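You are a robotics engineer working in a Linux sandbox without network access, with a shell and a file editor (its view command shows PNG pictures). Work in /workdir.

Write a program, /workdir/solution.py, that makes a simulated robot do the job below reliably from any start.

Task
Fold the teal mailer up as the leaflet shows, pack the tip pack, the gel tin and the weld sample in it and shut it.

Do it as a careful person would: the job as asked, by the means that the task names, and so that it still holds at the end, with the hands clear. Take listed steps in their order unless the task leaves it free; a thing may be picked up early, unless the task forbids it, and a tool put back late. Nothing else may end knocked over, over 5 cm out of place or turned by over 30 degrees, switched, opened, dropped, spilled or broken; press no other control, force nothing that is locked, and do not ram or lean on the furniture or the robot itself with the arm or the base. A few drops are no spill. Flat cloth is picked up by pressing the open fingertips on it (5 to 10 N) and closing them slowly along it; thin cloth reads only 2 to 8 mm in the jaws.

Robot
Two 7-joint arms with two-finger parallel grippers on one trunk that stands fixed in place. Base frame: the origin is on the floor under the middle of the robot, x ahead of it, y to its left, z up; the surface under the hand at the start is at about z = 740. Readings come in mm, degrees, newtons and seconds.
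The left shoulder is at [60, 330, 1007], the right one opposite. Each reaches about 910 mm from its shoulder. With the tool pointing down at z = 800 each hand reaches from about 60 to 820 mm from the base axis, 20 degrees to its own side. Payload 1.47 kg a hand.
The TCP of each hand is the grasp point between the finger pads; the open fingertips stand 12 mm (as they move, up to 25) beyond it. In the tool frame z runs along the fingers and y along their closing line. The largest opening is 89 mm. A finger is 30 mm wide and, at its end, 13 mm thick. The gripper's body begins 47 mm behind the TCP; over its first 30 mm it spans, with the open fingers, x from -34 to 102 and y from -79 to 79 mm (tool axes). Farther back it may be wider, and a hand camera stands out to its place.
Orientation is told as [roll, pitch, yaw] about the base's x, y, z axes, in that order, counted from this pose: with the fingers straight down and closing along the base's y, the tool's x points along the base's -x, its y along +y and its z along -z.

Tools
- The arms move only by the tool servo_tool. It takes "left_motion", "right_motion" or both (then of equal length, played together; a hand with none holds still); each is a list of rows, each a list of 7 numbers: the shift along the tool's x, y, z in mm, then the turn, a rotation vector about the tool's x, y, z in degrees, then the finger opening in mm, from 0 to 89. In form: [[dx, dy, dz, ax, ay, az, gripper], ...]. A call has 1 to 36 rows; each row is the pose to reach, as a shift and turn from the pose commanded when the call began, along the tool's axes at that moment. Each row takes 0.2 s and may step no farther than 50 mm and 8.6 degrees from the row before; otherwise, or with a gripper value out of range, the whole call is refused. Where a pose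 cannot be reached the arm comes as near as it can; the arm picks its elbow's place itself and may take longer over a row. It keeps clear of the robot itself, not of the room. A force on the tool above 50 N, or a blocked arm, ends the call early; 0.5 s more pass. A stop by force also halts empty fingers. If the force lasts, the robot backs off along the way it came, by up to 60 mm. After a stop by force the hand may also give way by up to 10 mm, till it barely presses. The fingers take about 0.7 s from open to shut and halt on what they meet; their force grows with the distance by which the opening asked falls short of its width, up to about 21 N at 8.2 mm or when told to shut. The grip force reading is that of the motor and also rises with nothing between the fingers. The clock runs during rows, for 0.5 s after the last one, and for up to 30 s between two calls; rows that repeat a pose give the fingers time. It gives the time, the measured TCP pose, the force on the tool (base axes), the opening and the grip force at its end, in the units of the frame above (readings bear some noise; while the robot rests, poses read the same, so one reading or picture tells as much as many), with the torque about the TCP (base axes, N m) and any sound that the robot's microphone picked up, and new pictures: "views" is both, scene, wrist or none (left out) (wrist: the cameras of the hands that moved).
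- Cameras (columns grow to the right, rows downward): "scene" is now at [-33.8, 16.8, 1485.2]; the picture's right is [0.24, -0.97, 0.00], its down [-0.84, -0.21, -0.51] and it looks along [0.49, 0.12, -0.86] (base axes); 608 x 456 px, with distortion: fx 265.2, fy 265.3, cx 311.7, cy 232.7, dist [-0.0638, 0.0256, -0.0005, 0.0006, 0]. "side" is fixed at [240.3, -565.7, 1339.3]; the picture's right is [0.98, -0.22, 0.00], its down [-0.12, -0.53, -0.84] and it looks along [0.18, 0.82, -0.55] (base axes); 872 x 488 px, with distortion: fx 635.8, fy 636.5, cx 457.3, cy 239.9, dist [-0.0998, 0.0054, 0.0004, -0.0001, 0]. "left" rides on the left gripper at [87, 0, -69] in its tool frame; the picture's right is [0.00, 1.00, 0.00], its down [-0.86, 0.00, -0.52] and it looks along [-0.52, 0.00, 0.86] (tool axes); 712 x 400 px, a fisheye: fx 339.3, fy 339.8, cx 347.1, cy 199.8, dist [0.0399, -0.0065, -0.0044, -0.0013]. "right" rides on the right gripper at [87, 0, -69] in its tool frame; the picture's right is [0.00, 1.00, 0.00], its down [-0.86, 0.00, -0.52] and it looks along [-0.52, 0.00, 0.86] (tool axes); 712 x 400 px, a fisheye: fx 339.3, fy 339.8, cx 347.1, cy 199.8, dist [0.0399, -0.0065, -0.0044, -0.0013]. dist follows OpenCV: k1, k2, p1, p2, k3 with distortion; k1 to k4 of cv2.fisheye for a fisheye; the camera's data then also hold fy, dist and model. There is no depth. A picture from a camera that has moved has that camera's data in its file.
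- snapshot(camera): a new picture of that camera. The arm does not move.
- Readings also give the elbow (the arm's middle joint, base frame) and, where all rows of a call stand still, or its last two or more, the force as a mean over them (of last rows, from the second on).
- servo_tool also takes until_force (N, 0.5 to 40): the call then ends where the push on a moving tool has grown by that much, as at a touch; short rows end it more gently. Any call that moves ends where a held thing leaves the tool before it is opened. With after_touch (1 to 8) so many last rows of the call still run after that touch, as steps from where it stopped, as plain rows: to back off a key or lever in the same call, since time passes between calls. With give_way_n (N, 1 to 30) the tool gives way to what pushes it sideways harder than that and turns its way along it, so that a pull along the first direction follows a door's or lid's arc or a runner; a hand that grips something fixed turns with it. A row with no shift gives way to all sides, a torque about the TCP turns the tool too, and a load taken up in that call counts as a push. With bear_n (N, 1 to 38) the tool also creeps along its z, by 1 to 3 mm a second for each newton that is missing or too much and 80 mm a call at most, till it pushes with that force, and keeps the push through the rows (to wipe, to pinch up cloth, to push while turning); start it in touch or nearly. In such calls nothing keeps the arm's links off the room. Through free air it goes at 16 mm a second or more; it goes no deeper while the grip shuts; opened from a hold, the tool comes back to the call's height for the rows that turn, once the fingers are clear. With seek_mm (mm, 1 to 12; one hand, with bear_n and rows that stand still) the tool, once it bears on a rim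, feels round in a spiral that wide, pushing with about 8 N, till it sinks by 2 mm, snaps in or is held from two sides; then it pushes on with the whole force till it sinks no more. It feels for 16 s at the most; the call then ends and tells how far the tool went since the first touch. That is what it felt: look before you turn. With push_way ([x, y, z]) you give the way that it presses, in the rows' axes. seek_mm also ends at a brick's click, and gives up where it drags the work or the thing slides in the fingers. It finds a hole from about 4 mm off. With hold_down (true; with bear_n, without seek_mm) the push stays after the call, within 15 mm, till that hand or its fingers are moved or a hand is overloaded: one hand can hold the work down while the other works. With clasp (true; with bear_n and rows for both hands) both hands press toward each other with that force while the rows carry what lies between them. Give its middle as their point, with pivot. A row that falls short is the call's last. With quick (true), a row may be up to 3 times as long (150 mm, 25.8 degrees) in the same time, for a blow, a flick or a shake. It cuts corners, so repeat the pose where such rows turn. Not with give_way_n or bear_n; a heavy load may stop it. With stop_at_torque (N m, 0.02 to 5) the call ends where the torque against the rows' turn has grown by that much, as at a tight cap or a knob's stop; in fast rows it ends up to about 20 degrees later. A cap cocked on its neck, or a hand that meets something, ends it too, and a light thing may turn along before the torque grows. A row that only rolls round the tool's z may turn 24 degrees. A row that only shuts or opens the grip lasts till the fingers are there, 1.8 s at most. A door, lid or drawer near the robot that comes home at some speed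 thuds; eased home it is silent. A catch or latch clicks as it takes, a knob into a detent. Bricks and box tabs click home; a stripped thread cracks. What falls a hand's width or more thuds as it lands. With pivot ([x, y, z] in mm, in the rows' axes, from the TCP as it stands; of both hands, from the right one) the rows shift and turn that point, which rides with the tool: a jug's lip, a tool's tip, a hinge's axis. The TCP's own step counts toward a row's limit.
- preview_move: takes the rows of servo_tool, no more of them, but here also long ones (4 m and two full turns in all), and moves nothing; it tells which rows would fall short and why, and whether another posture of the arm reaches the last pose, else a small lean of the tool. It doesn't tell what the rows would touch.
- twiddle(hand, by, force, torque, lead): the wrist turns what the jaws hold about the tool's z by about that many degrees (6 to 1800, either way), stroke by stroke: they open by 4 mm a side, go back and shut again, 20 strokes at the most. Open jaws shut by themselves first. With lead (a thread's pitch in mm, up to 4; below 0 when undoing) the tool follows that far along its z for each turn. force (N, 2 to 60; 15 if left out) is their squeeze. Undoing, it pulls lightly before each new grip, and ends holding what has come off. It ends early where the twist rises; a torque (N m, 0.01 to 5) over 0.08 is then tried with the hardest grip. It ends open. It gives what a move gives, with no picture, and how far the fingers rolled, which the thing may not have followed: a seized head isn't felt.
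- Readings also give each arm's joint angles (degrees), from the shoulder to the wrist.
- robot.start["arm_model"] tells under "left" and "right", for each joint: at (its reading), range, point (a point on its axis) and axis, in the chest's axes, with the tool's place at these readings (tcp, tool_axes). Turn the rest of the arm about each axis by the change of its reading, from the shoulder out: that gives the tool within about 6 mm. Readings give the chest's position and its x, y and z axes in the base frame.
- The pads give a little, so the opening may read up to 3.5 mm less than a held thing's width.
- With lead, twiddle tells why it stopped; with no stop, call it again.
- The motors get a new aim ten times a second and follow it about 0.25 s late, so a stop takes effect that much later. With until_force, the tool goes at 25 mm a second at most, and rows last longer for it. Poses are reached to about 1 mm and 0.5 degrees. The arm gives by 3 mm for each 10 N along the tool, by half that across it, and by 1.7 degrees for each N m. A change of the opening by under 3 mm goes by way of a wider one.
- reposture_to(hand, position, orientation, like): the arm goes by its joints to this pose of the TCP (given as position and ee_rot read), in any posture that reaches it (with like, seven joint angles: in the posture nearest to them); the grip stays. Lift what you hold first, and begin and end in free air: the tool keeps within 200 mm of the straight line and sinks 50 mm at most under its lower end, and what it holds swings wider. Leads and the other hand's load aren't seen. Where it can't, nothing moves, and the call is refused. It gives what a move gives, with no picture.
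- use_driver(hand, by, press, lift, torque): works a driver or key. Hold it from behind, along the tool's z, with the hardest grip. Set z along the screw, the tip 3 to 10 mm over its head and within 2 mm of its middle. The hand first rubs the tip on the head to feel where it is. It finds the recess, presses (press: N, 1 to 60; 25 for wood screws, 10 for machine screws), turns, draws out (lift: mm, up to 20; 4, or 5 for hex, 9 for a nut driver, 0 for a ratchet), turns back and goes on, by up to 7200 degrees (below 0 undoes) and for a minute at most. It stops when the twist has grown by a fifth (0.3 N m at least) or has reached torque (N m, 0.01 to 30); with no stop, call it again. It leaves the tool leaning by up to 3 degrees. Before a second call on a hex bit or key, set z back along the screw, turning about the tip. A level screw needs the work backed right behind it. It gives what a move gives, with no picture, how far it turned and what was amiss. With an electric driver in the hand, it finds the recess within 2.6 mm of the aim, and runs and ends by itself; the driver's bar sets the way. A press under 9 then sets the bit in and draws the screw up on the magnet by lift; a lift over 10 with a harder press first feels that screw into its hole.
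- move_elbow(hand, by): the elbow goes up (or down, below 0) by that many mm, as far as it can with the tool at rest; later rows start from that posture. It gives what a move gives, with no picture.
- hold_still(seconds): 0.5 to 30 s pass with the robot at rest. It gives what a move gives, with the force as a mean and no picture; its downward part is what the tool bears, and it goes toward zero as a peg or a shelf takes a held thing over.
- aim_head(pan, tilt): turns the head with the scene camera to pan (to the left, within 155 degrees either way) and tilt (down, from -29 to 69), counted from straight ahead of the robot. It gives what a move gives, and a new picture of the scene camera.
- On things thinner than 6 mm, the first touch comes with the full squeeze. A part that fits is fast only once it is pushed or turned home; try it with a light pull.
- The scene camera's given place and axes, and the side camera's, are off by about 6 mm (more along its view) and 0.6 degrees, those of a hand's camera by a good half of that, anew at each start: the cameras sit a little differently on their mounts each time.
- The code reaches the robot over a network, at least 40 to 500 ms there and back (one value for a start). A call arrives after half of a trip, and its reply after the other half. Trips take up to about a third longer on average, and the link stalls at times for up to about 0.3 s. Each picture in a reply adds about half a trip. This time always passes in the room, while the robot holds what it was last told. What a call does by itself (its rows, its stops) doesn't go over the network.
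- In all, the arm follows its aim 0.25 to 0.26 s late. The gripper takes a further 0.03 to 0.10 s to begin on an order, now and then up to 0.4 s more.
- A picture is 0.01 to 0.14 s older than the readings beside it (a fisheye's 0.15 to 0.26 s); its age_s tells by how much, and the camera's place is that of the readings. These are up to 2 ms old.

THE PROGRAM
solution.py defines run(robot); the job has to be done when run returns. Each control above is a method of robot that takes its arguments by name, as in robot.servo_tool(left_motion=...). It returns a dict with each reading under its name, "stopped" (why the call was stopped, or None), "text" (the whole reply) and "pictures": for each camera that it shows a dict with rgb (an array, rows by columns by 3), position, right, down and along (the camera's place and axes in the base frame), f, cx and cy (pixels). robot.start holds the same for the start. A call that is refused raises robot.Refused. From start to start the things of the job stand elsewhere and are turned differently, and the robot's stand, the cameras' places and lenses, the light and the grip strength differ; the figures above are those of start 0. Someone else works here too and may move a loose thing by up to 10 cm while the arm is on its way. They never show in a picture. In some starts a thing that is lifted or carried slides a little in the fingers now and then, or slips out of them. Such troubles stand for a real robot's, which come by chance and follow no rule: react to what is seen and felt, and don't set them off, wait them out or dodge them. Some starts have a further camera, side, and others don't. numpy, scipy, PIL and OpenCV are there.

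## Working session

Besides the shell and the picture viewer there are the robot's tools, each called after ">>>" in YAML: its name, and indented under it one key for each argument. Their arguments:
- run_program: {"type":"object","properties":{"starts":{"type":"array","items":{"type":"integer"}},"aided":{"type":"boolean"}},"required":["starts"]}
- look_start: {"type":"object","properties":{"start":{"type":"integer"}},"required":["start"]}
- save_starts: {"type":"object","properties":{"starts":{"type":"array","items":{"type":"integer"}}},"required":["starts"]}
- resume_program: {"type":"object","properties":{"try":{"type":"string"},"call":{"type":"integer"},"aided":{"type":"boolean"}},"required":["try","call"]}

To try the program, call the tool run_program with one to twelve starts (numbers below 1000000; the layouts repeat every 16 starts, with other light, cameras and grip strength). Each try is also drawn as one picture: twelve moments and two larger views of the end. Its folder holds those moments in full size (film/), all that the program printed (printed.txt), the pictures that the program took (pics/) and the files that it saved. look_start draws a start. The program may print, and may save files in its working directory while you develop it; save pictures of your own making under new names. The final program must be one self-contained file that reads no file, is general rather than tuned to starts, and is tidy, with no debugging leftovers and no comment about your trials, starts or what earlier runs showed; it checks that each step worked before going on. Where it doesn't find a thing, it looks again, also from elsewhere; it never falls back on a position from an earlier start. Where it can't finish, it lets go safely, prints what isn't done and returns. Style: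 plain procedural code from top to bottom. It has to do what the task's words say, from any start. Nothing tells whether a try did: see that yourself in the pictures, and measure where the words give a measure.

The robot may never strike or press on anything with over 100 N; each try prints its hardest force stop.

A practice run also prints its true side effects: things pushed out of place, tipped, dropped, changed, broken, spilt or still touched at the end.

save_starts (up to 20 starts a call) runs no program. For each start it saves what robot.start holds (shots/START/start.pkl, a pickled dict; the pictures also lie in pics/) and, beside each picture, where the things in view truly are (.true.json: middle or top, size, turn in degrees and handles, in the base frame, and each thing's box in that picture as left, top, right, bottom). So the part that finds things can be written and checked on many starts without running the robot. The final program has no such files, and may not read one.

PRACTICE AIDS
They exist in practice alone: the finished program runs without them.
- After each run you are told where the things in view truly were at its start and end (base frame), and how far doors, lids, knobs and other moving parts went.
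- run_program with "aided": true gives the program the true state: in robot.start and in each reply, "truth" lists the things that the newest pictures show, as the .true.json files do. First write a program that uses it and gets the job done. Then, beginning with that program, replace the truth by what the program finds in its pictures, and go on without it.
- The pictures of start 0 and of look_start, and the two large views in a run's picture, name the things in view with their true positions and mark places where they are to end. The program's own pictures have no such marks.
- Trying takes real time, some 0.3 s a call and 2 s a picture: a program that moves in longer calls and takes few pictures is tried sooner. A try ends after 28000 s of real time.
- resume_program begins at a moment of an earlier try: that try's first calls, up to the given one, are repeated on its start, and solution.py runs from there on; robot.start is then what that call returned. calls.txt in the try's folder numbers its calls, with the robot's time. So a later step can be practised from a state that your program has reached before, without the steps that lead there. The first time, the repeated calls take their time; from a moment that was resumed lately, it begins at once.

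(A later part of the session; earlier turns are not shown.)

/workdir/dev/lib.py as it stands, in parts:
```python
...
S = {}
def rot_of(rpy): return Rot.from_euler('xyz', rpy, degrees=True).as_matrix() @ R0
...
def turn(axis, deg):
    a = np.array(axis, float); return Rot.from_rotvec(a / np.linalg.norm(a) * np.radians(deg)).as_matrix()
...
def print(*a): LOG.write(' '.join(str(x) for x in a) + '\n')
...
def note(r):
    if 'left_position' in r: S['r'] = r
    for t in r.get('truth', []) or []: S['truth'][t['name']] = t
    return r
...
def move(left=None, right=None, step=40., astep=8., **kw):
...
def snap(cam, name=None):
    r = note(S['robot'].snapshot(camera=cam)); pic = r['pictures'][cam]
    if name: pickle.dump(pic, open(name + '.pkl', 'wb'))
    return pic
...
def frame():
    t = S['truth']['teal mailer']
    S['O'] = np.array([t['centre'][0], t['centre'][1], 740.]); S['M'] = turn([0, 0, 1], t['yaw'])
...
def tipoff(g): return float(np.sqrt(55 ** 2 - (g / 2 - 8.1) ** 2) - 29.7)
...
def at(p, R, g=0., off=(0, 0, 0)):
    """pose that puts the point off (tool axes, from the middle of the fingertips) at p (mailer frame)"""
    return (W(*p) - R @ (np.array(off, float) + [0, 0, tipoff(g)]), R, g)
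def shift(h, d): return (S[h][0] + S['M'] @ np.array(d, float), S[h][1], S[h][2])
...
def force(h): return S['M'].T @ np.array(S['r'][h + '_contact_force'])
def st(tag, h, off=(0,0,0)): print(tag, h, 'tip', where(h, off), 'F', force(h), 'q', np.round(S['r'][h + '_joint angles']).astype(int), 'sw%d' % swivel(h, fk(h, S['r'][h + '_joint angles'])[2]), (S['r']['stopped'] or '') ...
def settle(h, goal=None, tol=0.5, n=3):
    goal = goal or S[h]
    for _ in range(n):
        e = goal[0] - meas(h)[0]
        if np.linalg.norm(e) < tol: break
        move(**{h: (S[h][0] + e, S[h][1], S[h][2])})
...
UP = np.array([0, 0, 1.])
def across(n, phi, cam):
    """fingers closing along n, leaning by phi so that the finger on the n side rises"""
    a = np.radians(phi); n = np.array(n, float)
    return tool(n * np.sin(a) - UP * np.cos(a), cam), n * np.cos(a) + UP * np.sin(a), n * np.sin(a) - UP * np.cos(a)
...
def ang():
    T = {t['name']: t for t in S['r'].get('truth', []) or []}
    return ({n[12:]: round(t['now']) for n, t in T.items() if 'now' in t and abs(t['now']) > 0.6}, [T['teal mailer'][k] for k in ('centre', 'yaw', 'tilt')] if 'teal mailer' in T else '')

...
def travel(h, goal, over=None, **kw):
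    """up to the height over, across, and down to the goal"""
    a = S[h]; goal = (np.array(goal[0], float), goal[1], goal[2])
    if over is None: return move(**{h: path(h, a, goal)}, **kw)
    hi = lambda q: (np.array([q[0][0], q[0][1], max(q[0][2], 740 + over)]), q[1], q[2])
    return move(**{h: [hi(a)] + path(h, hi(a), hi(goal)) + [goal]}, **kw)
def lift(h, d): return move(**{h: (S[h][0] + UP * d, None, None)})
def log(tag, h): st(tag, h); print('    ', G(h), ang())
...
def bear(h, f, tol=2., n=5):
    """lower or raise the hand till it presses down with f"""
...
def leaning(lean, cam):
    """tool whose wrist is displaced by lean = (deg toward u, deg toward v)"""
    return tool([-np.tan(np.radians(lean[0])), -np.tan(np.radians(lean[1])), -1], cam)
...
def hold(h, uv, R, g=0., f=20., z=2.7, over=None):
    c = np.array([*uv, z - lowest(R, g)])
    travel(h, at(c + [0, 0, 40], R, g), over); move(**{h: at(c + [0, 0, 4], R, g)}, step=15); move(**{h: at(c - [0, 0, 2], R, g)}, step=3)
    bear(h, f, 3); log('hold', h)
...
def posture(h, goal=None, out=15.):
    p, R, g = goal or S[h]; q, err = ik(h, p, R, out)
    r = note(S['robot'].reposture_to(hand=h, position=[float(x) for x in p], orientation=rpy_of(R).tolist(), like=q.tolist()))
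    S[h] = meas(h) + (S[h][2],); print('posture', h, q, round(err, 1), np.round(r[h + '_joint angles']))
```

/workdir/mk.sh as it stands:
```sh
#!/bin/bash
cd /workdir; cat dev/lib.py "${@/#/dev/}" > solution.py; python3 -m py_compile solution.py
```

```bash
cd /workdir; cat runs/023_start0/calls.txt | tail -4; cat >> dev/lib.py <<'E'

def checkpoint(name):
    pickle.dump({k: v for k, v in S.items() if k not in ('robot', 'start', 'r')} | {'start': {k: v for k, v in S['start'].items() if k != 'pictures'}, 'clock': S['r']['clock']}, open('cp_%s.pkl' % name, 'wb'))
    print('== checkpoint', name, S['r']['clock'])
def stages(robot, *fns):
    skip = False
    if 'RESUME' in globals():
        import base64; S.update(pickle.loads(base64.b64decode(RESUME[1]))); skip = True
    for f in fns:
        if not skip:
            f(robot); note(robot.hold_still(seconds=.5)); checkpoint(f.__name__)
        elif f.__name__ == RESUME[0]: skip = False
E
cat > rs <<'E'
#!/usr/bin/env python3
# rs RUN STAGE : append the checkpoint to solution.py and tell the call to resume from
import sys,glob,pickle,base64,re
d=sorted(glob.glob('/workdir/runs/%03d_*'%int(sys.argv[1])))[0]; raw=open(f'{d}/cp_{sys.argv[2]}.pkl','rb').read(); t=pickle.loads(raw)['clock']
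c=[(abs(float(l.split()[1])-t),int(l.split()[0])) for l in open(d+'/calls.txt') if 'hold_still' in l]
open('/workdir/solution.py','a').write('\nRESUME = (%r, %r)\n'%(sys.argv[2],base64.b64encode(raw).decode()))
print('try',d.split('/')[-1],'call',min(c))
E
chmod +x rs
cat > dev/e16.py <<'E'
n = np.array([0, -1., 0]); cam = (-1, 0, 0); u0 = 45
E_ = lambda th, r=161: np.array([u0, 51.5 - r * np.cos(np.radians(th)), r * np.sin(np.radians(th))])
def first(robot):
    frame(); g = 50
    travel('right', ([400, -200, 1000], rot_of([0, 0, -90]), g))
    Rh = leaning((-30, 15), (0, 1, 0))
    travel('left', at((u0, 80, 150), Rh, 0)); posture('left', out=35)
    hold('left', (u0, 80), Rh)
    R, y, z = across(n, -6, cam); h = 'right'
    side = np.sign(R[:, 1] @ S['M'] @ n); A = (0, side * g / 2, 0)
    travel(h, at(E_(0, 166) + UP * 50, R, g, A), 150); move(right=at(E_(0, 166) + UP * 4, R, g, A), step=20); settle(h)
    move(right=shift(h, (0, 0, -4)), step=2); bear(h, 3, 1.2); st('table', h, A)
    for i in range(10):
        F = -force(h)[1]
        if F > 7: break
        move(right=shift(h, (0, 6 if i == 0 else np.clip((8.5 - F) / 2, 1.5, 3), 0)), step=2); st('in', h, A)
    c = S['M'].T @ (S[h][0] + R @ (np.array(A) + [0, 0, tipoff(g)]) - S['O']); r = 51.5 - c[1]; print('cmd', c, r)
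    move(right=[at(E_(th, r - min(th, 15) / 15) + [c[0] - u0, 0, c[2]], R, g, A) for th in np.arange(2, 41, 2.)]); st('arc', h, A); print(ang())
    move(right=shift(h, (0, -30, 10))); log('free', h)
    S['O'] = S['O'] + S['M'] @ [0, 1.5, 0]
def second(robot):
    h = 'right'; g = 89; R = across(n, 0, cam)[0]; side = np.sign(R[:, 1] @ S['M'] @ n); A = (0, side * g / 2, 0)
    move(right=[at((u0, -125, 110), R, g, A), at((u0, -125, 8), R, g, A)])
    move(right=[at(E_(12, 161) + [0, 0, -25], R, g, A)]); log('touch', h)
    for th0, th1 in ((12, 30), (30, 54)):
        move(right=[at(E_(th, 157) + [0, 0, -25], R, g, A) for th in np.arange(th0 + 3, th1 + 1, 3.)]); log('arc', h)
    snap('side'); snap(h)
    c = E_(48, 103)
    move(right=[at(c + [0, -1, 12], R, 60), at(c + [0, 0, 6], R, 20)] + [at(c + [0, 0, 6], R, 0)] * 3, step=8); log('grasp', h); snap('side')
def third(robot):
    h = 'right'; R = S[h][1]
    lift('left', 120); move(left=shift('left', (-200, 0, 100))); log('let', h)
    move(right=[at(E_(th, 103) + [0, 0, 6], R, 0) for th in np.arange(42, -1, -6.)]); log('down', h); snap('side')
    for a, wait in ((0, 0), (0, 20), (20, 0), (35, 0), (35, 20)):
        R, y, z = across(n, a, cam)
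        move(right=at(np.array([u0, -51.5, 1.3]) - z * (4 + a * .25), R, 0), astep=4); log('over', h)
        if wait: note(robot.hold_still(seconds=wait)); log('waited', h)
        R, y, z = across(n, a - 25, cam)
        move(right=[at(np.array([u0, -51.5, 1.3]) - z * 30, R, 80)] * 5); log('free', h)
        move(right=[at(np.array([u0, -51.5, 1.3]) - z * 10, R, 60)] + [at(np.array([u0, -51.5, 1.3]) - z * 8, R, 0)] * 3)
def main(robot): stages(robot, first, second, third)
E
./mk.sh e16.py
```

```text
23 43.7 s servo_tool
24 44.0 s snapshot
25 44.5 s snapshot
26 45.9 s servo_tool
```

>>> run_program:
  starts: [0]
  aided: true

```text
start 0: the program ran to its end; ended at 136 s after 53 calls; force stops 0; side effects: sample box front is still touched; picture: runs/024_start0/film.png
truly, at the start (base frame, mm): teal mailer middle [403.0, 233.0, 741.0], turned -86.0 degrees; tip pack middle [325.0, -50.0, 748.0], turned 165.0 degrees; teal mailer inside top [407.0, 234.0, 743.0], turned -86.0 degrees; gel tin middle [529.0, 3.0, 749.0], turned -124.0 degrees; weld sample middle [588.0, -79.0, 749.0], turned 147.0 degrees; teal mailer right inner wall middle [416.0, 48.0, 741.0], turned to -0.0 degrees (shut 90.0, open 0.0); teal mailer right wall top middle [414.0, 79.0, 741.0], turned to -0.0 degrees (shut 90.0, open 0.0); teal mailer right outer wall middle [412.0, 111.0, 741.0], turned to -0.0 degrees (shut 90.0, open 0.0); teal mailer right back ear middle [490.0, 127.0, 741.0], turned to 0.0 degrees (shut 90.0, open 0.0); teal mailer back wall middle [483.0, 239.0, 741.0], turned to -0.0 degrees (shut 90.0, open 0.0); teal mailer left back ear middle [474.0, 351.0, 741.0], turned to 0.0 degrees (shut 90.0, open 0.0); teal mailer left outer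 wall middle [394.0, 356.0, 741.0], turned to -0.0 degrees (shut 90.0, open 0.0); teal mailer right front ear middle [332.0, 116.0, 741.0], turned to -0.0 degrees (shut 90.0, open 0.0); teal mailer lid middle [562.0, 245.0, 741.0], turned to -0.0 degrees (shut 90.0, open 0.0); teal mailer left wall top middle [392.0, 388.0, 741.0], turned to -0.0 degrees (shut 90.0, open 0.0); teal mailer front wall middle [323.0, 228.0, 741.0], turned to 0.0 degrees (shut 90.0, open 0.0)
truly, at the end (base frame, mm): teal mailer middle [404.0, 237.0, 743.0], turned -86.0 degrees; tip pack middle [325.0, -50.0, 748.0], turned 165.0 degrees; teal mailer inside top [408.0, 237.0, 744.0], turned -86.0 degrees; gel tin middle [529.0, 3.0, 749.0], turned -124.0 degrees; weld sample middle [588.0, -79.0, 749.0], turned 147.0 degrees; teal mailer front wall middle [358.0, 234.0, 772.0], turned to 98.4 degrees (shut 90.0, open 0.0); teal mailer right front ear middle [365.0, 121.0, 771.0], turned to 0.0 degrees (shut 90.0, open 0.0); teal mailer right outer wall middle [412.0, 114.0, 743.0], turned to 0.1 degrees (shut 90.0, open 0.0); teal mailer right wall top middle [415.0, 82.0, 743.0], turned to -0.0 degrees (shut 90.0, open 0.0); teal mailer back wall middle [483.0, 242.0, 750.0], turned to 19.2 degrees (shut 90.0, open 0.0); teal mailer right back ear middle [489.0, 130.0, 750.0], turned to 0.2 degrees (shut 90.0, open 0.0); teal mailer right inner wall middle [417.0, 51.0, 743.0], turned to -0.0 degrees (shut 90.0, open 0.0); teal mailer left front ear middle [350.0, 346.0, 771.0], turned to -0.0 degrees (shut 90.0, open 0.0); teal mailer left outer wall middle [396.0, 359.0, 743.0], turned to 0.0 degrees (shut 90.0, open 0.0); teal mailer left back ear middle [474.0, 354.0, 750.0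], turned to 0.1 degrees (shut 90.0, open 0.0); teal mailer lid middle [558.0, 247.0, 774.0], turned to -0.5 degrees (shut 90.0, open 0.0)
truly, parts that move: teal mailer right inner wall turns from 90 (shut) to 0 (open) degrees: -0 at the start, -0 to -0 on the way, -0 at the end; teal mailer right wall top turns from 90 (shut) to 0 (open) degrees: -0 at the start, -0 to -0 on the way, -0 at the end; teal mailer right outer wall turns from 90 (shut) to 0 (open) degrees: -0 at the start, -0 to 1.8 on the way, 0.1 at the end; teal mailer right back ear turns from 90 (shut) to 0 (open) degrees: 0 at the start, 0 to 0.2 on the way, 0.2 at the end; teal mailer back wall turns from 90 (shut) to 0 (open) degrees: -0 at the start, -0 to 49.9 on the way, 19.2 at the end; teal mailer left back ear turns from 90 (shut) to 0 (open) degrees: 0 at the start, 0 to 0.1 on the way, 0.1 at the end; teal mailer left outer wall turns from 90 (shut) to 0 (open) degrees: -0 at the start, -0 to 0.7 on the way, 0 at the end; teal mailer right front ear turns from 90 (shut) to 0 (open) degrees: -0 at the start, -0 to -0 on the way, 0 at the end
```

```bash
cd /workdir; ./lg
```

```text
== /workdir/runs/024_start0
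posture left [-72.4  33.7  82.6 122.3  -1.7  59.3  12.1] 0.0 [-72.  32.  82. 122.   0.  59.  10.]
hold left tip [45.2 79.8  6.6] F [-3.3 -5.4 20.6] q [-55  44  59 127 -10  40   8] sw36  
     (0.0, 16.6, [-0.03, -0.03, -0.01]) ({}, [[403.0, 233.0, 742.0], -86.0, 0])
table right tip [  44.9 -115.     1.1] F [1.2 0.1 3.6] q [ 44  36  23 106 -29  41  -9] sw13  
in right tip [  44.  -108.6    1. ] F [ 0.3 -1.3  2.3] q [ 44  37  23 105 -29  41 -10] sw13  
in right tip [  43.7 -108.     1. ] F [ 1.8 -3.8  4.4] q [ 44  37  23 104 -29  41 -10] sw13  
in right tip [  43.6 -107.8    1. ] F [ 0.7 -5.9  4.6] q [ 43  37  23 104 -28  41 -11] sw13  
in right tip [  43.7 -107.4    0.7] F [ 0.8 -6.8  5.3] q [ 43  37  23 104 -28  42 -11] sw13  
in right tip [  43.6 -106.5    0.6] F [ 0.6 -8.3  4.4] q [ 43  37  23 104 -28  42 -11] sw13  
cmd [ 44.2 -99.9  -0.6] 151.43579217032055
arc right tip [ 44.2 -71.2  97.4] F [ 2.1 -9.8  5.3] q [ 39  31  27  96 -22  55 -19] sw13  
({'back wall': 34, 'front wall': 8, 'right outer wall': 1}, [[414.0, 234.0, 771.0], -86.0, 34])
free right tip [ 43.1 -68.6 109.3] F [-0.5 -0.6 -0.3] q [ 40  28  27 100 -22  54 -17] sw12  
     (50.1, 0.0, [-0.04, -0.03, -0.01]) ({'back wall': 7, 'right outer wall': 1}, [[406.0, 233.0, 748.0], -86.0, 7])
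== checkpoint first 41.6
touch right tip [ 45.9 -63.1   8.2] F [ 0.8 -3.6  1.7] q [ 40  41  24  99 -23  45 -19] sw15  
     (88.6, 0.7, [0.02, -0.02, 0.03]) ({'back wall': 4, 'front wall': 2, 'right outer wall': 1}, [[406.0, 233.0, 745.0], -86.0, 4])
arc right tip [ 43.1 -51.1  54.1] F [  1.6 -13.2   5.4] q [ 38  38  26  95 -20  52 -22] sw16  
     (89.1, 0.1, [-0.04, 0.28, -0.1]) ({'back wall': 21, 'front wall': 2, 'right outer wall': 1}, [[411.0, 235.0, 760.0], -87.0, 21])
arc right tip [ 45.    2.1 102.2] F [ 0.1 -3.2  0.8] q [ 36  39  26  84 -19  61 -27] sw16  
     (88.7, 0.1, [-0.02, 0.01, 0.0]) ({'back wall': 50, 'front wall': 8, 'right outer wall': 2}, [[427.0, 236.0, 781.0], -87.0, 50])
grasp right tip [ 46.3 -16.1  80.6] F [0.  3.1 0. ] q [ 37  37  26  89 -19  58 -25] sw15  
     (3.2, 12.6, [0.01, -0.32, -0.12]) ({'back wall': 46, 'front wall': 42, 'right outer wall': 1}, [[424.0, 236.0, 779.0], -86.0, 47])
== checkpoint second 54.8
let right tip [ 45.  -18.3  82.4] F [ 0.5 -0.1  1.1] q [ 37  37  26  89 -19  58 -25] sw15  
     (3.2, 12.7, [0.13, -0.19, -0.05]) ({'front wall': 43, 'right outer wall': 1, 'back wall': 44, 'left outer wall': 1}, [[422.0, 237.0, 781.0], -86.0, 46])
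down right tip [ 45.5 -51.5   5.3] F [-1.1  0.7  2.1] q [ 40  41  24  97 -22  47 -20] sw15  
     (3.2, 13.0, [0.03, -0.17, 0.07]) ({'front wall': 89, 'right outer wall': 1, 'back wall': 22, 'left outer wall': 1}, [[404.0, 236.0, 742.0], -86.0, 0])
over right tip [ 45.3 -51.5   5.4] F [-0.8  0.2  0.9] q [ 40  41  24  96 -22  47 -20] sw15  
     (2.7, 12.9, [-0.1, -0.2, -0.03]) ({'front wall': 89, 'right outer wall': 1, 'back wall': 22, 'left outer wall': 1}, [[404.0, 236.0, 742.0], -86.0, 0])
free right tip [ 45.1 -64.4  27.7] F [ 0.4  0.9 -0.4] q [ 58  32   9 110 -49  37  11] sw4  
     (80.0, 0.1, [0.0, 0.01, -0.06]) ({'front wall': 47, 'right outer wall': 1, 'back wall': 21}, [[417.0, 236.0, 756.0], -86.0, 16])
over right tip [ 44.3 -48.1  12.7] F [ 3.5 -0.7 13.7] q [ 39  40  25  97 -22  47 -20] sw15  
     (2.8, 17.9, [-0.16, -0.12, 0.02]) ({'front wall': 89, 'back wall': 20}, [[408.0, 235.0, 741.0], -86.0, 0])
waited right tip [ 43.7 -47.9  11.6] F [ 2.5 -0.1 12.2] q [ 39  40  24  97 -22  47 -20] sw15  
     (2.8, 18.1, [-0.27, -0.16, -0.02]) ({'front wall': 89, 'back wall': 20}, [[408.0, 236.0, 741.0], -86.0, 0])
free right tip [ 44.4 -63.3  28.7] F [ 0.3 -0.   0.8] q [ 58  32   9 109 -48  37  11] sw4  
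     (80.4, 0.1, [0.01, 0.03, 0.01]) ({'front wall': 52, 'back wall': 20}, [[415.0, 235.0, 756.0], -86.0, 16])
over right tip [ 44.8 -47.4  11.9] F [-0.8  0.9  4. ] q [ 33  53  31  77 -10  68 -34] sw24  
     (3.3, 18.0, [-0.16, -0.14, 0.11]) ({'front wall': 110, 'back wall': 20}, [[405.0, 233.0, 741.0], -86.0, 0])
free right tip [ 45.  -54.6  31.9] F [ 0.6  0.4 -0.4] q [ 42  37  23 100 -25  45 -16] sw13  
     (79.9, 0.1, [0.01, 0.0, 0.01]) ({'front wall': 57, 'back wall': 20}, [[420.0, 235.0, 753.0], -85.0, 13])
over right tip [ 44.  -44.1  12.6] F [0.8 0.3 0.9] q [ 34  68  32  52  -4  88 -39] sw29  
     (2.9, 17.5, [0.04, -0.16, -0.03]) ({'front wall': 122, 'back wall': 20}, [[407.0, 237.0, 744.0], -86.0, 3])
free right tip [ 45.8 -47.   31.5] F [ 0.  -0.8  0. ] q [ 35  45  28  88 -14  58 -29] sw19  
     (79.8, 0.1, [0.02, -0.02, 0.02]) ({'front wall': 63, 'back wall': 20}, [[423.0, 238.0, 752.0], -85.0, 12])
over right tip [ 45.7 -43.6  13.6] F [0.1 0.8 2.5] q [ 34  68  32  53  -4  88 -39] sw29  
     (2.5, 18.0, [0.05, -0.21, -0.07]) ({'front wall': 121, 'back wall': 19}, [[408.0, 236.0, 745.0], -86.0, 3])
waited right tip [ 45.6 -44.   12.9] F [0.5 1.1 1.9] q [ 34  68  32  53  -4  88 -39] sw29  
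     (2.5, 17.6, [0.06, -0.18, 0.0]) ({'front wall': 121, 'back wall': 19}, [[408.0, 236.0, 744.0], -86.0, 3])
free right tip [ 45.5 -46.6  31.8] F [-0.2 -0.4 -0.2] q [ 35  45  28  88 -14  58 -29] sw19  
     (79.9, 0.0, [0.0, -0.01, -0.02]) ({'front wall': 72, 'back wall': 19}, [[420.0, 238.0, 753.0], -85.0, 12])
== checkpoint third 136.3
```

```bash
cd /workdir; cat > dev/s1.py <<'E'
FRONT = np.array([0, -1., 0])
def pad(R, g, n):
    """tool offset of the pad edge of the finger on the n side"""
    return np.array([0, np.sign(R[:, 1] @ S['M'] @ np.array(n, float)) * g / 2, 0])
def polar(h0, n, th, r):
    a = np.radians(th); return np.array(h0, float) + r * (np.cos(a) * np.array(n, float) + np.sin(a) * UP)
def edge_lift(h, h0, n, L, cam, top, F=7., g=50, over=150):
    n = np.array(n, float); R = across(n, -6, cam)[0]; A = pad(R, g, n); e = polar(h0, n, 0, L + 5)
    travel(h, at(e + UP * 50, R, g, A), over); move(**{h: at(e + UP * 4, R, g, A)}, step=20); settle(h)
    move(**{h: shift(h, (0, 0, -4))}, step=2); bear(h, 3, 1.2); st('table', h, A)
    for i in range(10):
        f = force(h) @ n
        if f > F: break
        move(**{h: shift(h, -n * (8 if i == 0 else np.clip((F + 1.5 - f) / 1.5, 2, 4)))}, step=2); st('in', h, A)
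    c = S['M'].T @ (S[h][0] + R @ (A + [0, 0, tipoff(g)]) - S['O']); r = (c - h0) @ n; c0 = c - n * r
    move(**{h: [at(polar(c0, n, th, r), R, g, A) for th in np.arange(2, top + 1, 2.)]}); st('arc', h, A); print(ang())
    move(**{h: shift(h, n * 30 + UP * 10)}); log('free', h)
def first(robot):
    frame(); S['u0'] = u0 = 45
    travel('right', ([400, -200, 1000], rot_of([0, 0, -90]), 50))
    Rh = leaning((-30, 15), (0, 1, 0))
    travel('left', at((u0, 80, 150), Rh, 0)); posture('left', out=35)
    hold('left', (u0, 80), Rh)
    edge_lift('right', np.array([u0, 51.5, 0]), FRONT, 161, (-1, 0, 0), 50)
    S['O'] = S['O'] + S['M'] @ [0, 1.5, 0]
def second(robot):
    h = 'right'; g = 89; u0 = S['u0']; R = across(FRONT, 0, (-1, 0, 0))[0]; A = pad(R, g, FRONT); h0 = (u0, 51.5, 0)
    move(right=[at((u0, -120, 120), R, g, A), at((u0, -120, 18), R, g, A)])
    move(right=[at(polar(h0, FRONT, th, 158) - UP * 22, R, g, A) for th in np.arange(15, 55, 3.)]); log('arc', h)
    c = polar(h0, FRONT, 48, 103)
    move(right=[at(c + [0, -1, 12], R, 60), at(c + [0, 0, 6], R, 20)] + [at(c + [0, 0, 6], R, 0)] * 3, step=8); log('grasp', h)
    lift('left', 120); move(left=shift('left', (-200, 0, 100))); log('let', h)
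def carry(robot):
    h = 'right'; u0 = S['u0']
    move(right=at((u0, -51.5, 5), S[h][1], 0), step=10); lift(h, 35)
    S['O'] = np.array([360, 240, 740.]); S['M'] = turn(UP, -90); R = across(FRONT, 0, (-1, 0, 0))[0]
    move(right=at((u0, -51.5, 40), R, 0), step=15, astep=4); log('carried', h)
    move(right=at((u0, -51.5, 5), R, 0), step=10); log('down', h); snap('right'); frame()
def sweep(h0, n, th, L, d):
    """where the pad's lower edge is when it has pushed the panel to th"""
    if th < 90: return polar(h0, n, th, L) + np.array(n) * 1.4 - UP * (L - d) * np.sin(np.radians(th))
    return polar(h0, n, th, d) + polar((0, 0, 0), n, th - 90, 1.4)
def watch(robot, tag, n=1, dt=1):
    for i in range(n): note(robot.hold_still(seconds=dt)); print(tag, S['r']['clock'], ang())
def front(robot):
    h = 'right'; u0 = S['u0']; R = S[h][1]; g = 60; A = pad(R, g, FRONT); h0 = (u0, -51.5, 1.3)
    hold('left', (-170, 0), leaning((-10, 0), (-1, 0, 0)), 80, 30)
    move(right=[at(sweep(h0, FRONT, 90, 58, 10), R, g, A), at(sweep(h0, FRONT, 90, 58, 42), R, g, A)], step=15)
    for top, wait in ((140, 0), (150, 0), (150, 5), (160, 0)):
        move(right=[at(sweep(h0, FRONT, th, 58, 42), R, g, A) for th in np.arange(90, top + 1, 5.)]); log('pushed', h)
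        if wait: watch(robot, 'held', 1, wait)
        move(right=[at(sweep(h0, FRONT, th, 58, 42), R, g, A) for th in np.arange(top, 59, -10.)]); log('free', h)
    lift(h, 100); watch(robot, 'rest', 2, 15); snap('scene')
def back(robot):
    lift('left', 150); snap('right'); frame()
    hold('right', (170, 0), leaning((15, 0), (0, 1, 0)), 60, 28, over=150)
    h = 'left'; n = -FRONT; R = across(n, 0, (-1, 0, 0))[0]; g = 40; A = pad(R, g, n); h0 = (0, 51.5, 1.3)
    travel(h, at((0, 265, 130), R, g, A), 200); move(left=at((0, 265, 45), R, g, A)); log('behind', h)
    move(left=[at(sweep(h0, n, th, 205, 180) - UP * max(0, 60 - th) / 4, R, g, A) for th in np.arange(20, 91, 4.)]); log('up', h); snap('scene')
    for top, wait in ((150, 0), (160, 0), (160, 10)):
        move(left=[at(sweep(h0, n, th, 205, 180), R, g, A) for th in np.arange(90, top + 1, 5.)]); log('pushed', h)
        if wait: watch(robot, 'held', 1, wait); snap('scene')
        move(left=[at(sweep(h0, n, th, 205, 180), R, g, A) for th in np.arange(top, 59, -10.)]); log('free', h)
    lift(h, 100); watch(robot, 'rest', 4, 30); snap('scene')
E
echo 'def main(robot): stages(robot, first, second, carry, front, back)' > dev/m.py; ./mk.sh s1.py m.py
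```

```text
(no output)
```

>>> run_program:
  starts: [0]
  aided: true

```text
start 0: the program ran to its end; ended at 323 s after 82 calls; force stops 0; side effects: sample box right roll is still touched; sample box right inner is still touched; picture: runs/025_start0/film.png
truly, at the start (base frame, mm): teal mailer middle [403.0, 233.0, 741.0], turned -86.0 degrees; tip pack middle [325.0, -50.0, 748.0], turned 165.0 degrees; teal mailer inside top [407.0, 234.0, 743.0], turned -86.0 degrees; gel tin middle [529.0, 3.0, 749.0], turned -124.0 degrees; weld sample middle [588.0, -79.0, 749.0], turned 147.0 degrees; teal mailer right inner wall middle [416.0, 48.0, 741.0], turned to -0.0 degrees (shut 90.0, open 0.0); teal mailer right wall top middle [414.0, 79.0, 741.0], turned to -0.0 degrees (shut 90.0, open 0.0); teal mailer right outer wall middle [412.0, 111.0, 741.0], turned to -0.0 degrees (shut 90.0, open 0.0); teal mailer right back ear middle [490.0, 127.0, 741.0], turned to 0.0 degrees (shut 90.0, open 0.0); teal mailer back wall middle [483.0, 239.0, 741.0], turned to -0.0 degrees (shut 90.0, open 0.0); teal mailer left back ear middle [474.0, 351.0, 741.0], turned to 0.0 degrees (shut 90.0, open 0.0); teal mailer left outer wall middle [394.0, 356.0, 741.0], turned to -0.0 degrees (shut 90.0, open 0.0); teal mailer right front ear middle [332.0, 116.0, 741.0], turned to -0.0 degrees (shut 90.0, open 0.0); teal mailer lid middle [562.0, 245.0, 741.0], turned to -0.0 degrees (shut 90.0, open 0.0); teal mailer left wall top middle [392.0, 388.0, 741.0], turned to -0.0 degrees (shut 90.0, open 0.0); teal mailer front wall middle [323.0, 228.0, 741.0], turned to 0.0 degrees (shut 90.0, open 0.0)
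truly, at the end (base frame, mm): teal mailer middle [385.0, 259.0, 741.0], turned -79.0 degrees; tip pack middle [325.0, -50.0, 748.0], turned 165.0 degrees; teal mailer inside top [389.0, 260.0, 743.0], turned -79.0 degrees; gel tin middle [529.0, 3.0, 749.0], turned -124.0 degrees; weld sample middle [588.0, -79.0, 749.0], turned 147.0 degrees; teal mailer right inner wall middle [421.0, 76.0, 741.0], turned to 0.1 degrees (shut 90.0, open 0.0); teal mailer right wall top middle [415.0, 107.0, 741.0], turned to -0.0 degrees (shut 90.0, open 0.0); teal mailer right outer wall middle [409.0, 139.0, 741.0], turned to -0.0 degrees (shut 90.0, open 0.0); teal mailer right back ear middle [470.0, 161.0, 766.0], turned to -0.9 degrees (shut 90.0, open 0.0); teal mailer right front ear middle [339.0, 135.0, 763.0], turned to -0.0 degrees (shut 90.0, open 0.0); teal mailer tuck flap middle [497.0, 281.0, 913.0], turned to 0.8 degrees (shut 90.0, open 0.0); teal mailer right lid wing middle [496.0, 176.0, 841.0], turned to 0.3 degrees (shut 90.0, open 0.0); teal mailer lid middle [476.0, 277.0, 841.0], turned to 11.7 degrees (shut 90.0, open 0.0); teal mailer back wall middle [449.0, 272.0, 767.0], turned to 61.8 degrees (shut 90.0, open 0.0); teal mailer front wall middle [317.0, 245.0, 764.0], turned to 51.1 degrees (shut 90.0, open 0.0); teal mailer left lid wing middle [456.0, 378.0, 841.0], turned to 0.1 degrees (shut 90.0, open 0.0)
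truly, parts that move: teal mailer right inner wall turns from 90 (shut) to 0 (open) degrees: -0 at the start, -0.4 to 0.2 on the way, 0.1 at the end; teal mailer right wall top turns from 90 (shut) to 0 (open) degrees: -0 at the start, -0.3 to 0.3 on the way, -0 at the end; teal mailer right outer wall turns from 90 (shut) to 0 (open) degrees: -0 at the start, -0.1 to 1.5 on the way, -0 at the end; teal mailer right back ear turns from 90 (shut) to 0 (open) degrees: 0 at the start, -4.6 to 0.2 on the way, -0.9 at the end; teal mailer back wall turns from 90 (shut) to 0 (open) degrees: -0 at the start, -0 to 77.7 on the way, 61.8 at the end; teal mailer left back ear turns from 90 (shut) to 0 (open) degrees: 0 at the start, 0 to 0.1 on the way, 0.1 at the end; teal mailer left outer wall turns from 90 (shut) to 0 (open) degrees: -0 at the start, -1.2 to 2.9 on the way, 0 at the end; teal mailer right front ear turns from 90 (shut) to 0 (open) degrees: -0 at the start, -0 to -0 on the way, -0 at the end
```

```bash
cd /workdir; ./lg
```

```text
== /workdir/runs/025_start0
posture left [-72.4  33.7  82.6 122.3  -1.7  59.3  12.1] 0.0 [-72.  32.  81. 122.   1.  60.  10.]
hold left tip [45.3 81.3  6.4] F [-4.8 -6.9 22.3] q [-55  44  60 126 -11  41   9] sw37  
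     (0.0, 17.0, [0.03, -0.05, 0.02]) ({}, [[403.0, 233.0, 742.0], -86.0, 0])
table right tip [  45.  -114.5    1. ] F [0.9 0.3 2.3] q [ 44  36  23 106 -29  41  -9] sw13  
in right tip [  44.6 -107.7    1. ] F [ 0.4 -2.7  1.7] q [ 44  37  23 105 -29  41 -10] sw13  
in right tip [  44.4 -106.8    0.8] F [ 0.3 -6.6  3.2] q [ 43  37  23 104 -28  42 -11] sw13  
in right tip [  44.3 -105.8    0.8] F [ 1.1 -7.2  4.5] q [ 43  37  23 104 -28  42 -11] sw13  
arc right tip [ 44.5 -51.2 119.2] F [ 3.3 -8.8  6.5] q [ 38  31  27  92 -21  58 -22] sw13  
({'back wall': 44, 'front wall': 8, 'right outer wall': 1}, [[421.0, 234.0, 778.0], -86.0, 45])
free right tip [ 45.6 -53.1 129.4] F [-0.4  0.   0.2] q [ 39  27  27  97 -21  57 -19] sw12  
     (50.4, 0.2, [0.01, -0.01, 0.01]) ({'back wall': 11, 'right outer wall': 1}, [[407.0, 233.0, 752.0], -86.0, 12])
== checkpoint first 40.8
arc right tip [ 45.1   2.7 105.1] F [ 0.3 -2.   1. ] q [ 37  39  26  84 -19  61 -27] sw16  
     (88.8, 0.2, [-0.03, 0.01, -0.04]) ({'back wall': 52, 'front wall': 5, 'right outer wall': 2}, [[427.0, 235.0, 783.0], -86.0, 52])
grasp right tip [ 45.6 -14.9  82.5] F [-1.   2.9 -1.5] q [ 37  37  26  89 -19  58 -25] sw15  
     (3.2, 17.8, [0.09, -0.29, 0.08]) ({'back wall': 48, 'front wall': 40, 'lid': 1, 'right outer wall': 1}, [[424.0, 234.0, 781.0], -86.0, 49])
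let right tip [ 45.1 -17.2  82.9] F [0.4 0.3 1.3] q [ 37  37  26  89 -19  58 -25] sw15  
     (3.1, 17.9, [0.02, -0.19, 0.02]) ({'front wall': 42, 'right outer wall': 1, 'back wall': 44}, [[423.0, 235.0, 782.0], -86.0, 47])
== checkpoint second 53.4
carried right tip [ 45.6 -51.4  40.7] F [-0.5  0.3  1.6] q [ 42  35  26 100 -20  49 -13] sw14  
     (3.1, 17.8, [-0.03, -0.11, -0.06]) ({'front wall': 69, 'right outer wall': 1, 'back wall': 21}, [[357.0, 240.0, 760.0], -90.0, 20])
down right tip [ 45.2 -50.9   5.9] F [-0.2 -0.9  2.5] q [ 44  39  24 100 -22  46 -12] sw15  
     (3.1, 17.8, [-0.12, -0.18, -0.03]) ({'front wall': 88, 'right outer wall': 1, 'back wall': 21}, [[361.0, 240.0, 742.0], -90.0, 1])
== checkpoint carry 62.1
hold left tip [-169.7    2.9    1.5] F [ 7.9 -5.2 30. ] q [-128   -6  112  156   31   29   47] sw-5  
     (87.4, 17.1, [0.27, 0.95, 0.32]) ({'left inner wall': 1, 'front wall': 89, 'left outer wall': -1, 'right outer wall': 1, 'back wall': 21}, [[360.0, 240.0, 743.0], -90.0, 0])
pushed right tip [46.5  7.8 28.6] F [ 3.6 -4.1  0. ] q [ 40  42  24  92 -20  51 -18] sw15  
     (60.8, 2.2, [0.01, 0.01, 0.12]) ({'left inner wall': 1, 'left wall top': 2, 'left outer wall': 3, 'front wall': 89, 'back wall': 20}, [[387.0, 245.0, 755.0], -83.0, 6])
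free right tip [ 44.9 -50.8  37.2] F [ 0.1 -0.1  0.4] q [ 43  36  26 100 -20  49 -13] sw14  
     (60.1, 0.0, [0.0, 0.04, 0.01]) ({'front wall': 52, 'back wall': 19}, [[387.0, 244.0, 741.0], -83.0, 0])
pushed right tip [45.1 12.7 24.3] F [ 0.8 -3.6  2. ] q [ 40  42  24  91 -20  51 -19] sw15  
     (61.3, 2.5, [0.02, 0.08, 0.1]) ({'front wall': 90, 'back wall': 19}, [[392.0, 245.0, 741.0], -82.0, 0])
free right tip [ 44.7 -52.4  37.5] F [-0.3 -0.4  0.4] q [ 43  36  26 100 -20  49 -12] sw14  
     (60.0, 0.1, [0.01, 0.04, -0.01]) ({'front wall': 52, 'back wall': 18}, [[392.0, 245.0, 742.0], -82.0, 0])
pushed right tip [45.4 13.1 23.9] F [ 1.4 -2.9  1.8] q [ 40  42  24  91 -20  51 -19] sw15  
     (60.9, 1.6, [0.03, 0.06, 0.09]) ({'front wall': 89, 'back wall': 18}, [[392.0, 245.0, 741.0], -82.0, 0])
held 93.3 ({'front wall': 89, 'back wall': 18}, [[392.0, 245.0, 742.0], -82.0, 0])
free right tip [ 46.  -52.   37.8] F [-0.2 -0.5 -0.2] q [ 43  36  26 100 -20  49 -13] sw14  
     (59.8, 0.1, [0.04, -0.01, -0.01]) ({'front wall': 52, 'back wall': 18}, [[392.0, 245.0, 742.0], -81.0, 0])
pushed right tip [45.1 16.3 17.2] F [ 0.3 -3.3  0.8] q [ 40  43  23  90 -21  50 -19] sw15  
     (60.8, 2.0, [0.02, 0.05, 0.06]) ({'front wall': 89, 'back wall': 18}, [[395.0, 245.0, 742.0], -81.0, 0])
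free right tip [ 45.6 -52.9  37.9] F [-0.2  0.3  0.6] q [ 43  36  26 100 -20  49 -12] sw14  
     (59.8, 0.0, [0.0, -0.01, -0.02]) ({'front wall': 52, 'back wall': 18}, [[395.0, 245.0, 742.0], -81.0, 0])
rest 120.4 ({'front wall': 52, 'back wall': 18}, [[395.0, 245.0, 742.0], -81.0, 0])
rest 136.2 ({'front wall': 52, 'back wall': 18}, [[395.0, 245.0, 742.0], -81.0, 0])
== checkpoint front 138.0
  !! left err 131.1 0.7 stopped in row 2 (left hand): the held thing left the tool; 
hold right tip [169.4   3.   -4. ] F [ 3.1 -1.2  7.4] q [ 29  30  17 120  10  23  25] sw8  
     (63.2, 3.4, [0.01, 0.04, 0.05]) ({}, [[393.0, 260.0, 741.0], -81.0, 0])
behind left tip [  2.7 244.2  43.1] F [-0.3 -0.1 -0.2] q [-144  -39  142   99   29   52   86] sw-22  
     (39.7, 0.1, [0.01, -0.01, 0.01]) ({'lid': -2, 'back wall': 14, 'front wall': 51}, [[393.0, 260.0, 742.0], -81.0, 0])
up left tip [  2.8  39.1 181.6] F [-1.   1.1  0.4] q [-124   20  139  136  -15   60  124] sw14  
     (40.5, 0.8, [-0.03, -0.06, 0.0]) ({'tuck flap': 3, 'lid': 10, 'back wall': 78, 'front wall': 51}, [[385.0, 259.0, 742.0], -79.0, 0])
pushed left tip [   1.7 -124.5   92.4] F [-0.3  1.9  1.5] q [-131   43  154  169  -23   53  143] sw20  
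     (40.5, 0.5, [0.01, -0.1, 0.02]) ({'tuck flap': 3, 'right back ear': -2, 'lid': 17, 'front wall': 51}, [[385.0, 259.0, 742.0], -79.0, 0])
free left tip [  3.2 135.1 156.7] F [-0.6  0.3 -0.8] q [-123   -6  130  120    6   56  103] sw-5  
     (40.0, 0.0, [-0.01, 0.01, 0.0]) ({'tuck flap': 1, 'lid': 3, 'right back ear': -1, 'back wall': 62, 'front wall': 51}, [[385.0, 259.0, 742.0], -79.0, 0])
pushed left tip [   2.1 -137.9   64.2] F [ 0.3 -0.7  2. ] q [-129   41  151  174  -26   47  146] sw20  
     (40.6, 0.3, [-0.02, -0.05, -0.01]) ({'tuck flap': 1, 'right back ear': -4, 'front wall': 51, 'lid': 31}, [[385.0, 259.0, 742.0], -79.0, 0])
free left tip [  1.9 137.2 156.2] F [ 0.2  0.3 -0.3] q [-121   -7  127  120    7   56  102] sw-6  
     (40.1, 0.0, [0.01, 0.02, -0.02]) ({'tuck flap': 1, 'lid': 10, 'right back ear': -1, 'back wall': 57, 'front wall': 51}, [[385.0, 259.0, 741.0], -79.0, 0])
pushed left tip [   0.1 -136.4   64.8] F [0.9 1.3 2.2] q [-129   42  150  173  -27   48  146] sw21  
     (40.3, 0.7, [-0.02, -0.06, 0.01]) ({'tuck flap': 1, 'right back ear': -3, 'front wall': 51, 'lid': 31}, [[385.0, 259.0, 742.0], -79.0, 0])
held 192.4 ({'tuck flap': 1, 'right back ear': -5, 'front wall': 51, 'lid': 31}, [[385.0, 259.0, 742.0], -79.0, 0])
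free left tip [  3.8 136.7 157.1] F [ 0.5  0.3 -0.1] q [-118   -8  124  119    7   57  102] sw-6  
     (39.9, 0.1, [-0.01, 0.04, 0.01]) ({'tuck flap': 1, 'lid': 12, 'right back ear': -1, 'back wall': 56, 'front wall': 51}, [[385.0, 259.0, 741.0], -79.0, 0])
rest 228.3 ({'right back ear': -1, 'tuck flap': 1, 'lid': 12, 'back wall': 62, 'front wall': 51}, [[385.0, 259.0, 741.0], -79.0, 0])
rest 259.2 ({'right back ear': -1, 'tuck flap': 1, 'lid': 12, 'back wall': 62, 'front wall': 51}, [[385.0, 259.0, 741.0], -79.0, 0])
rest 290.0 ({'right back ear': -1, 'tuck flap': 1, 'lid': 12, 'back wall': 62, 'front wall': 51}, [[385.0, 259.0, 741.0], -79.0, 0])
rest 320.8 ({'right back ear': -1, 'tuck flap': 1, 'lid': 12, 'back wall': 62, 'front wall': 51}, [[385.0, 259.0, 741.0], -79.0, 0])
== checkpoint back 322.6
```

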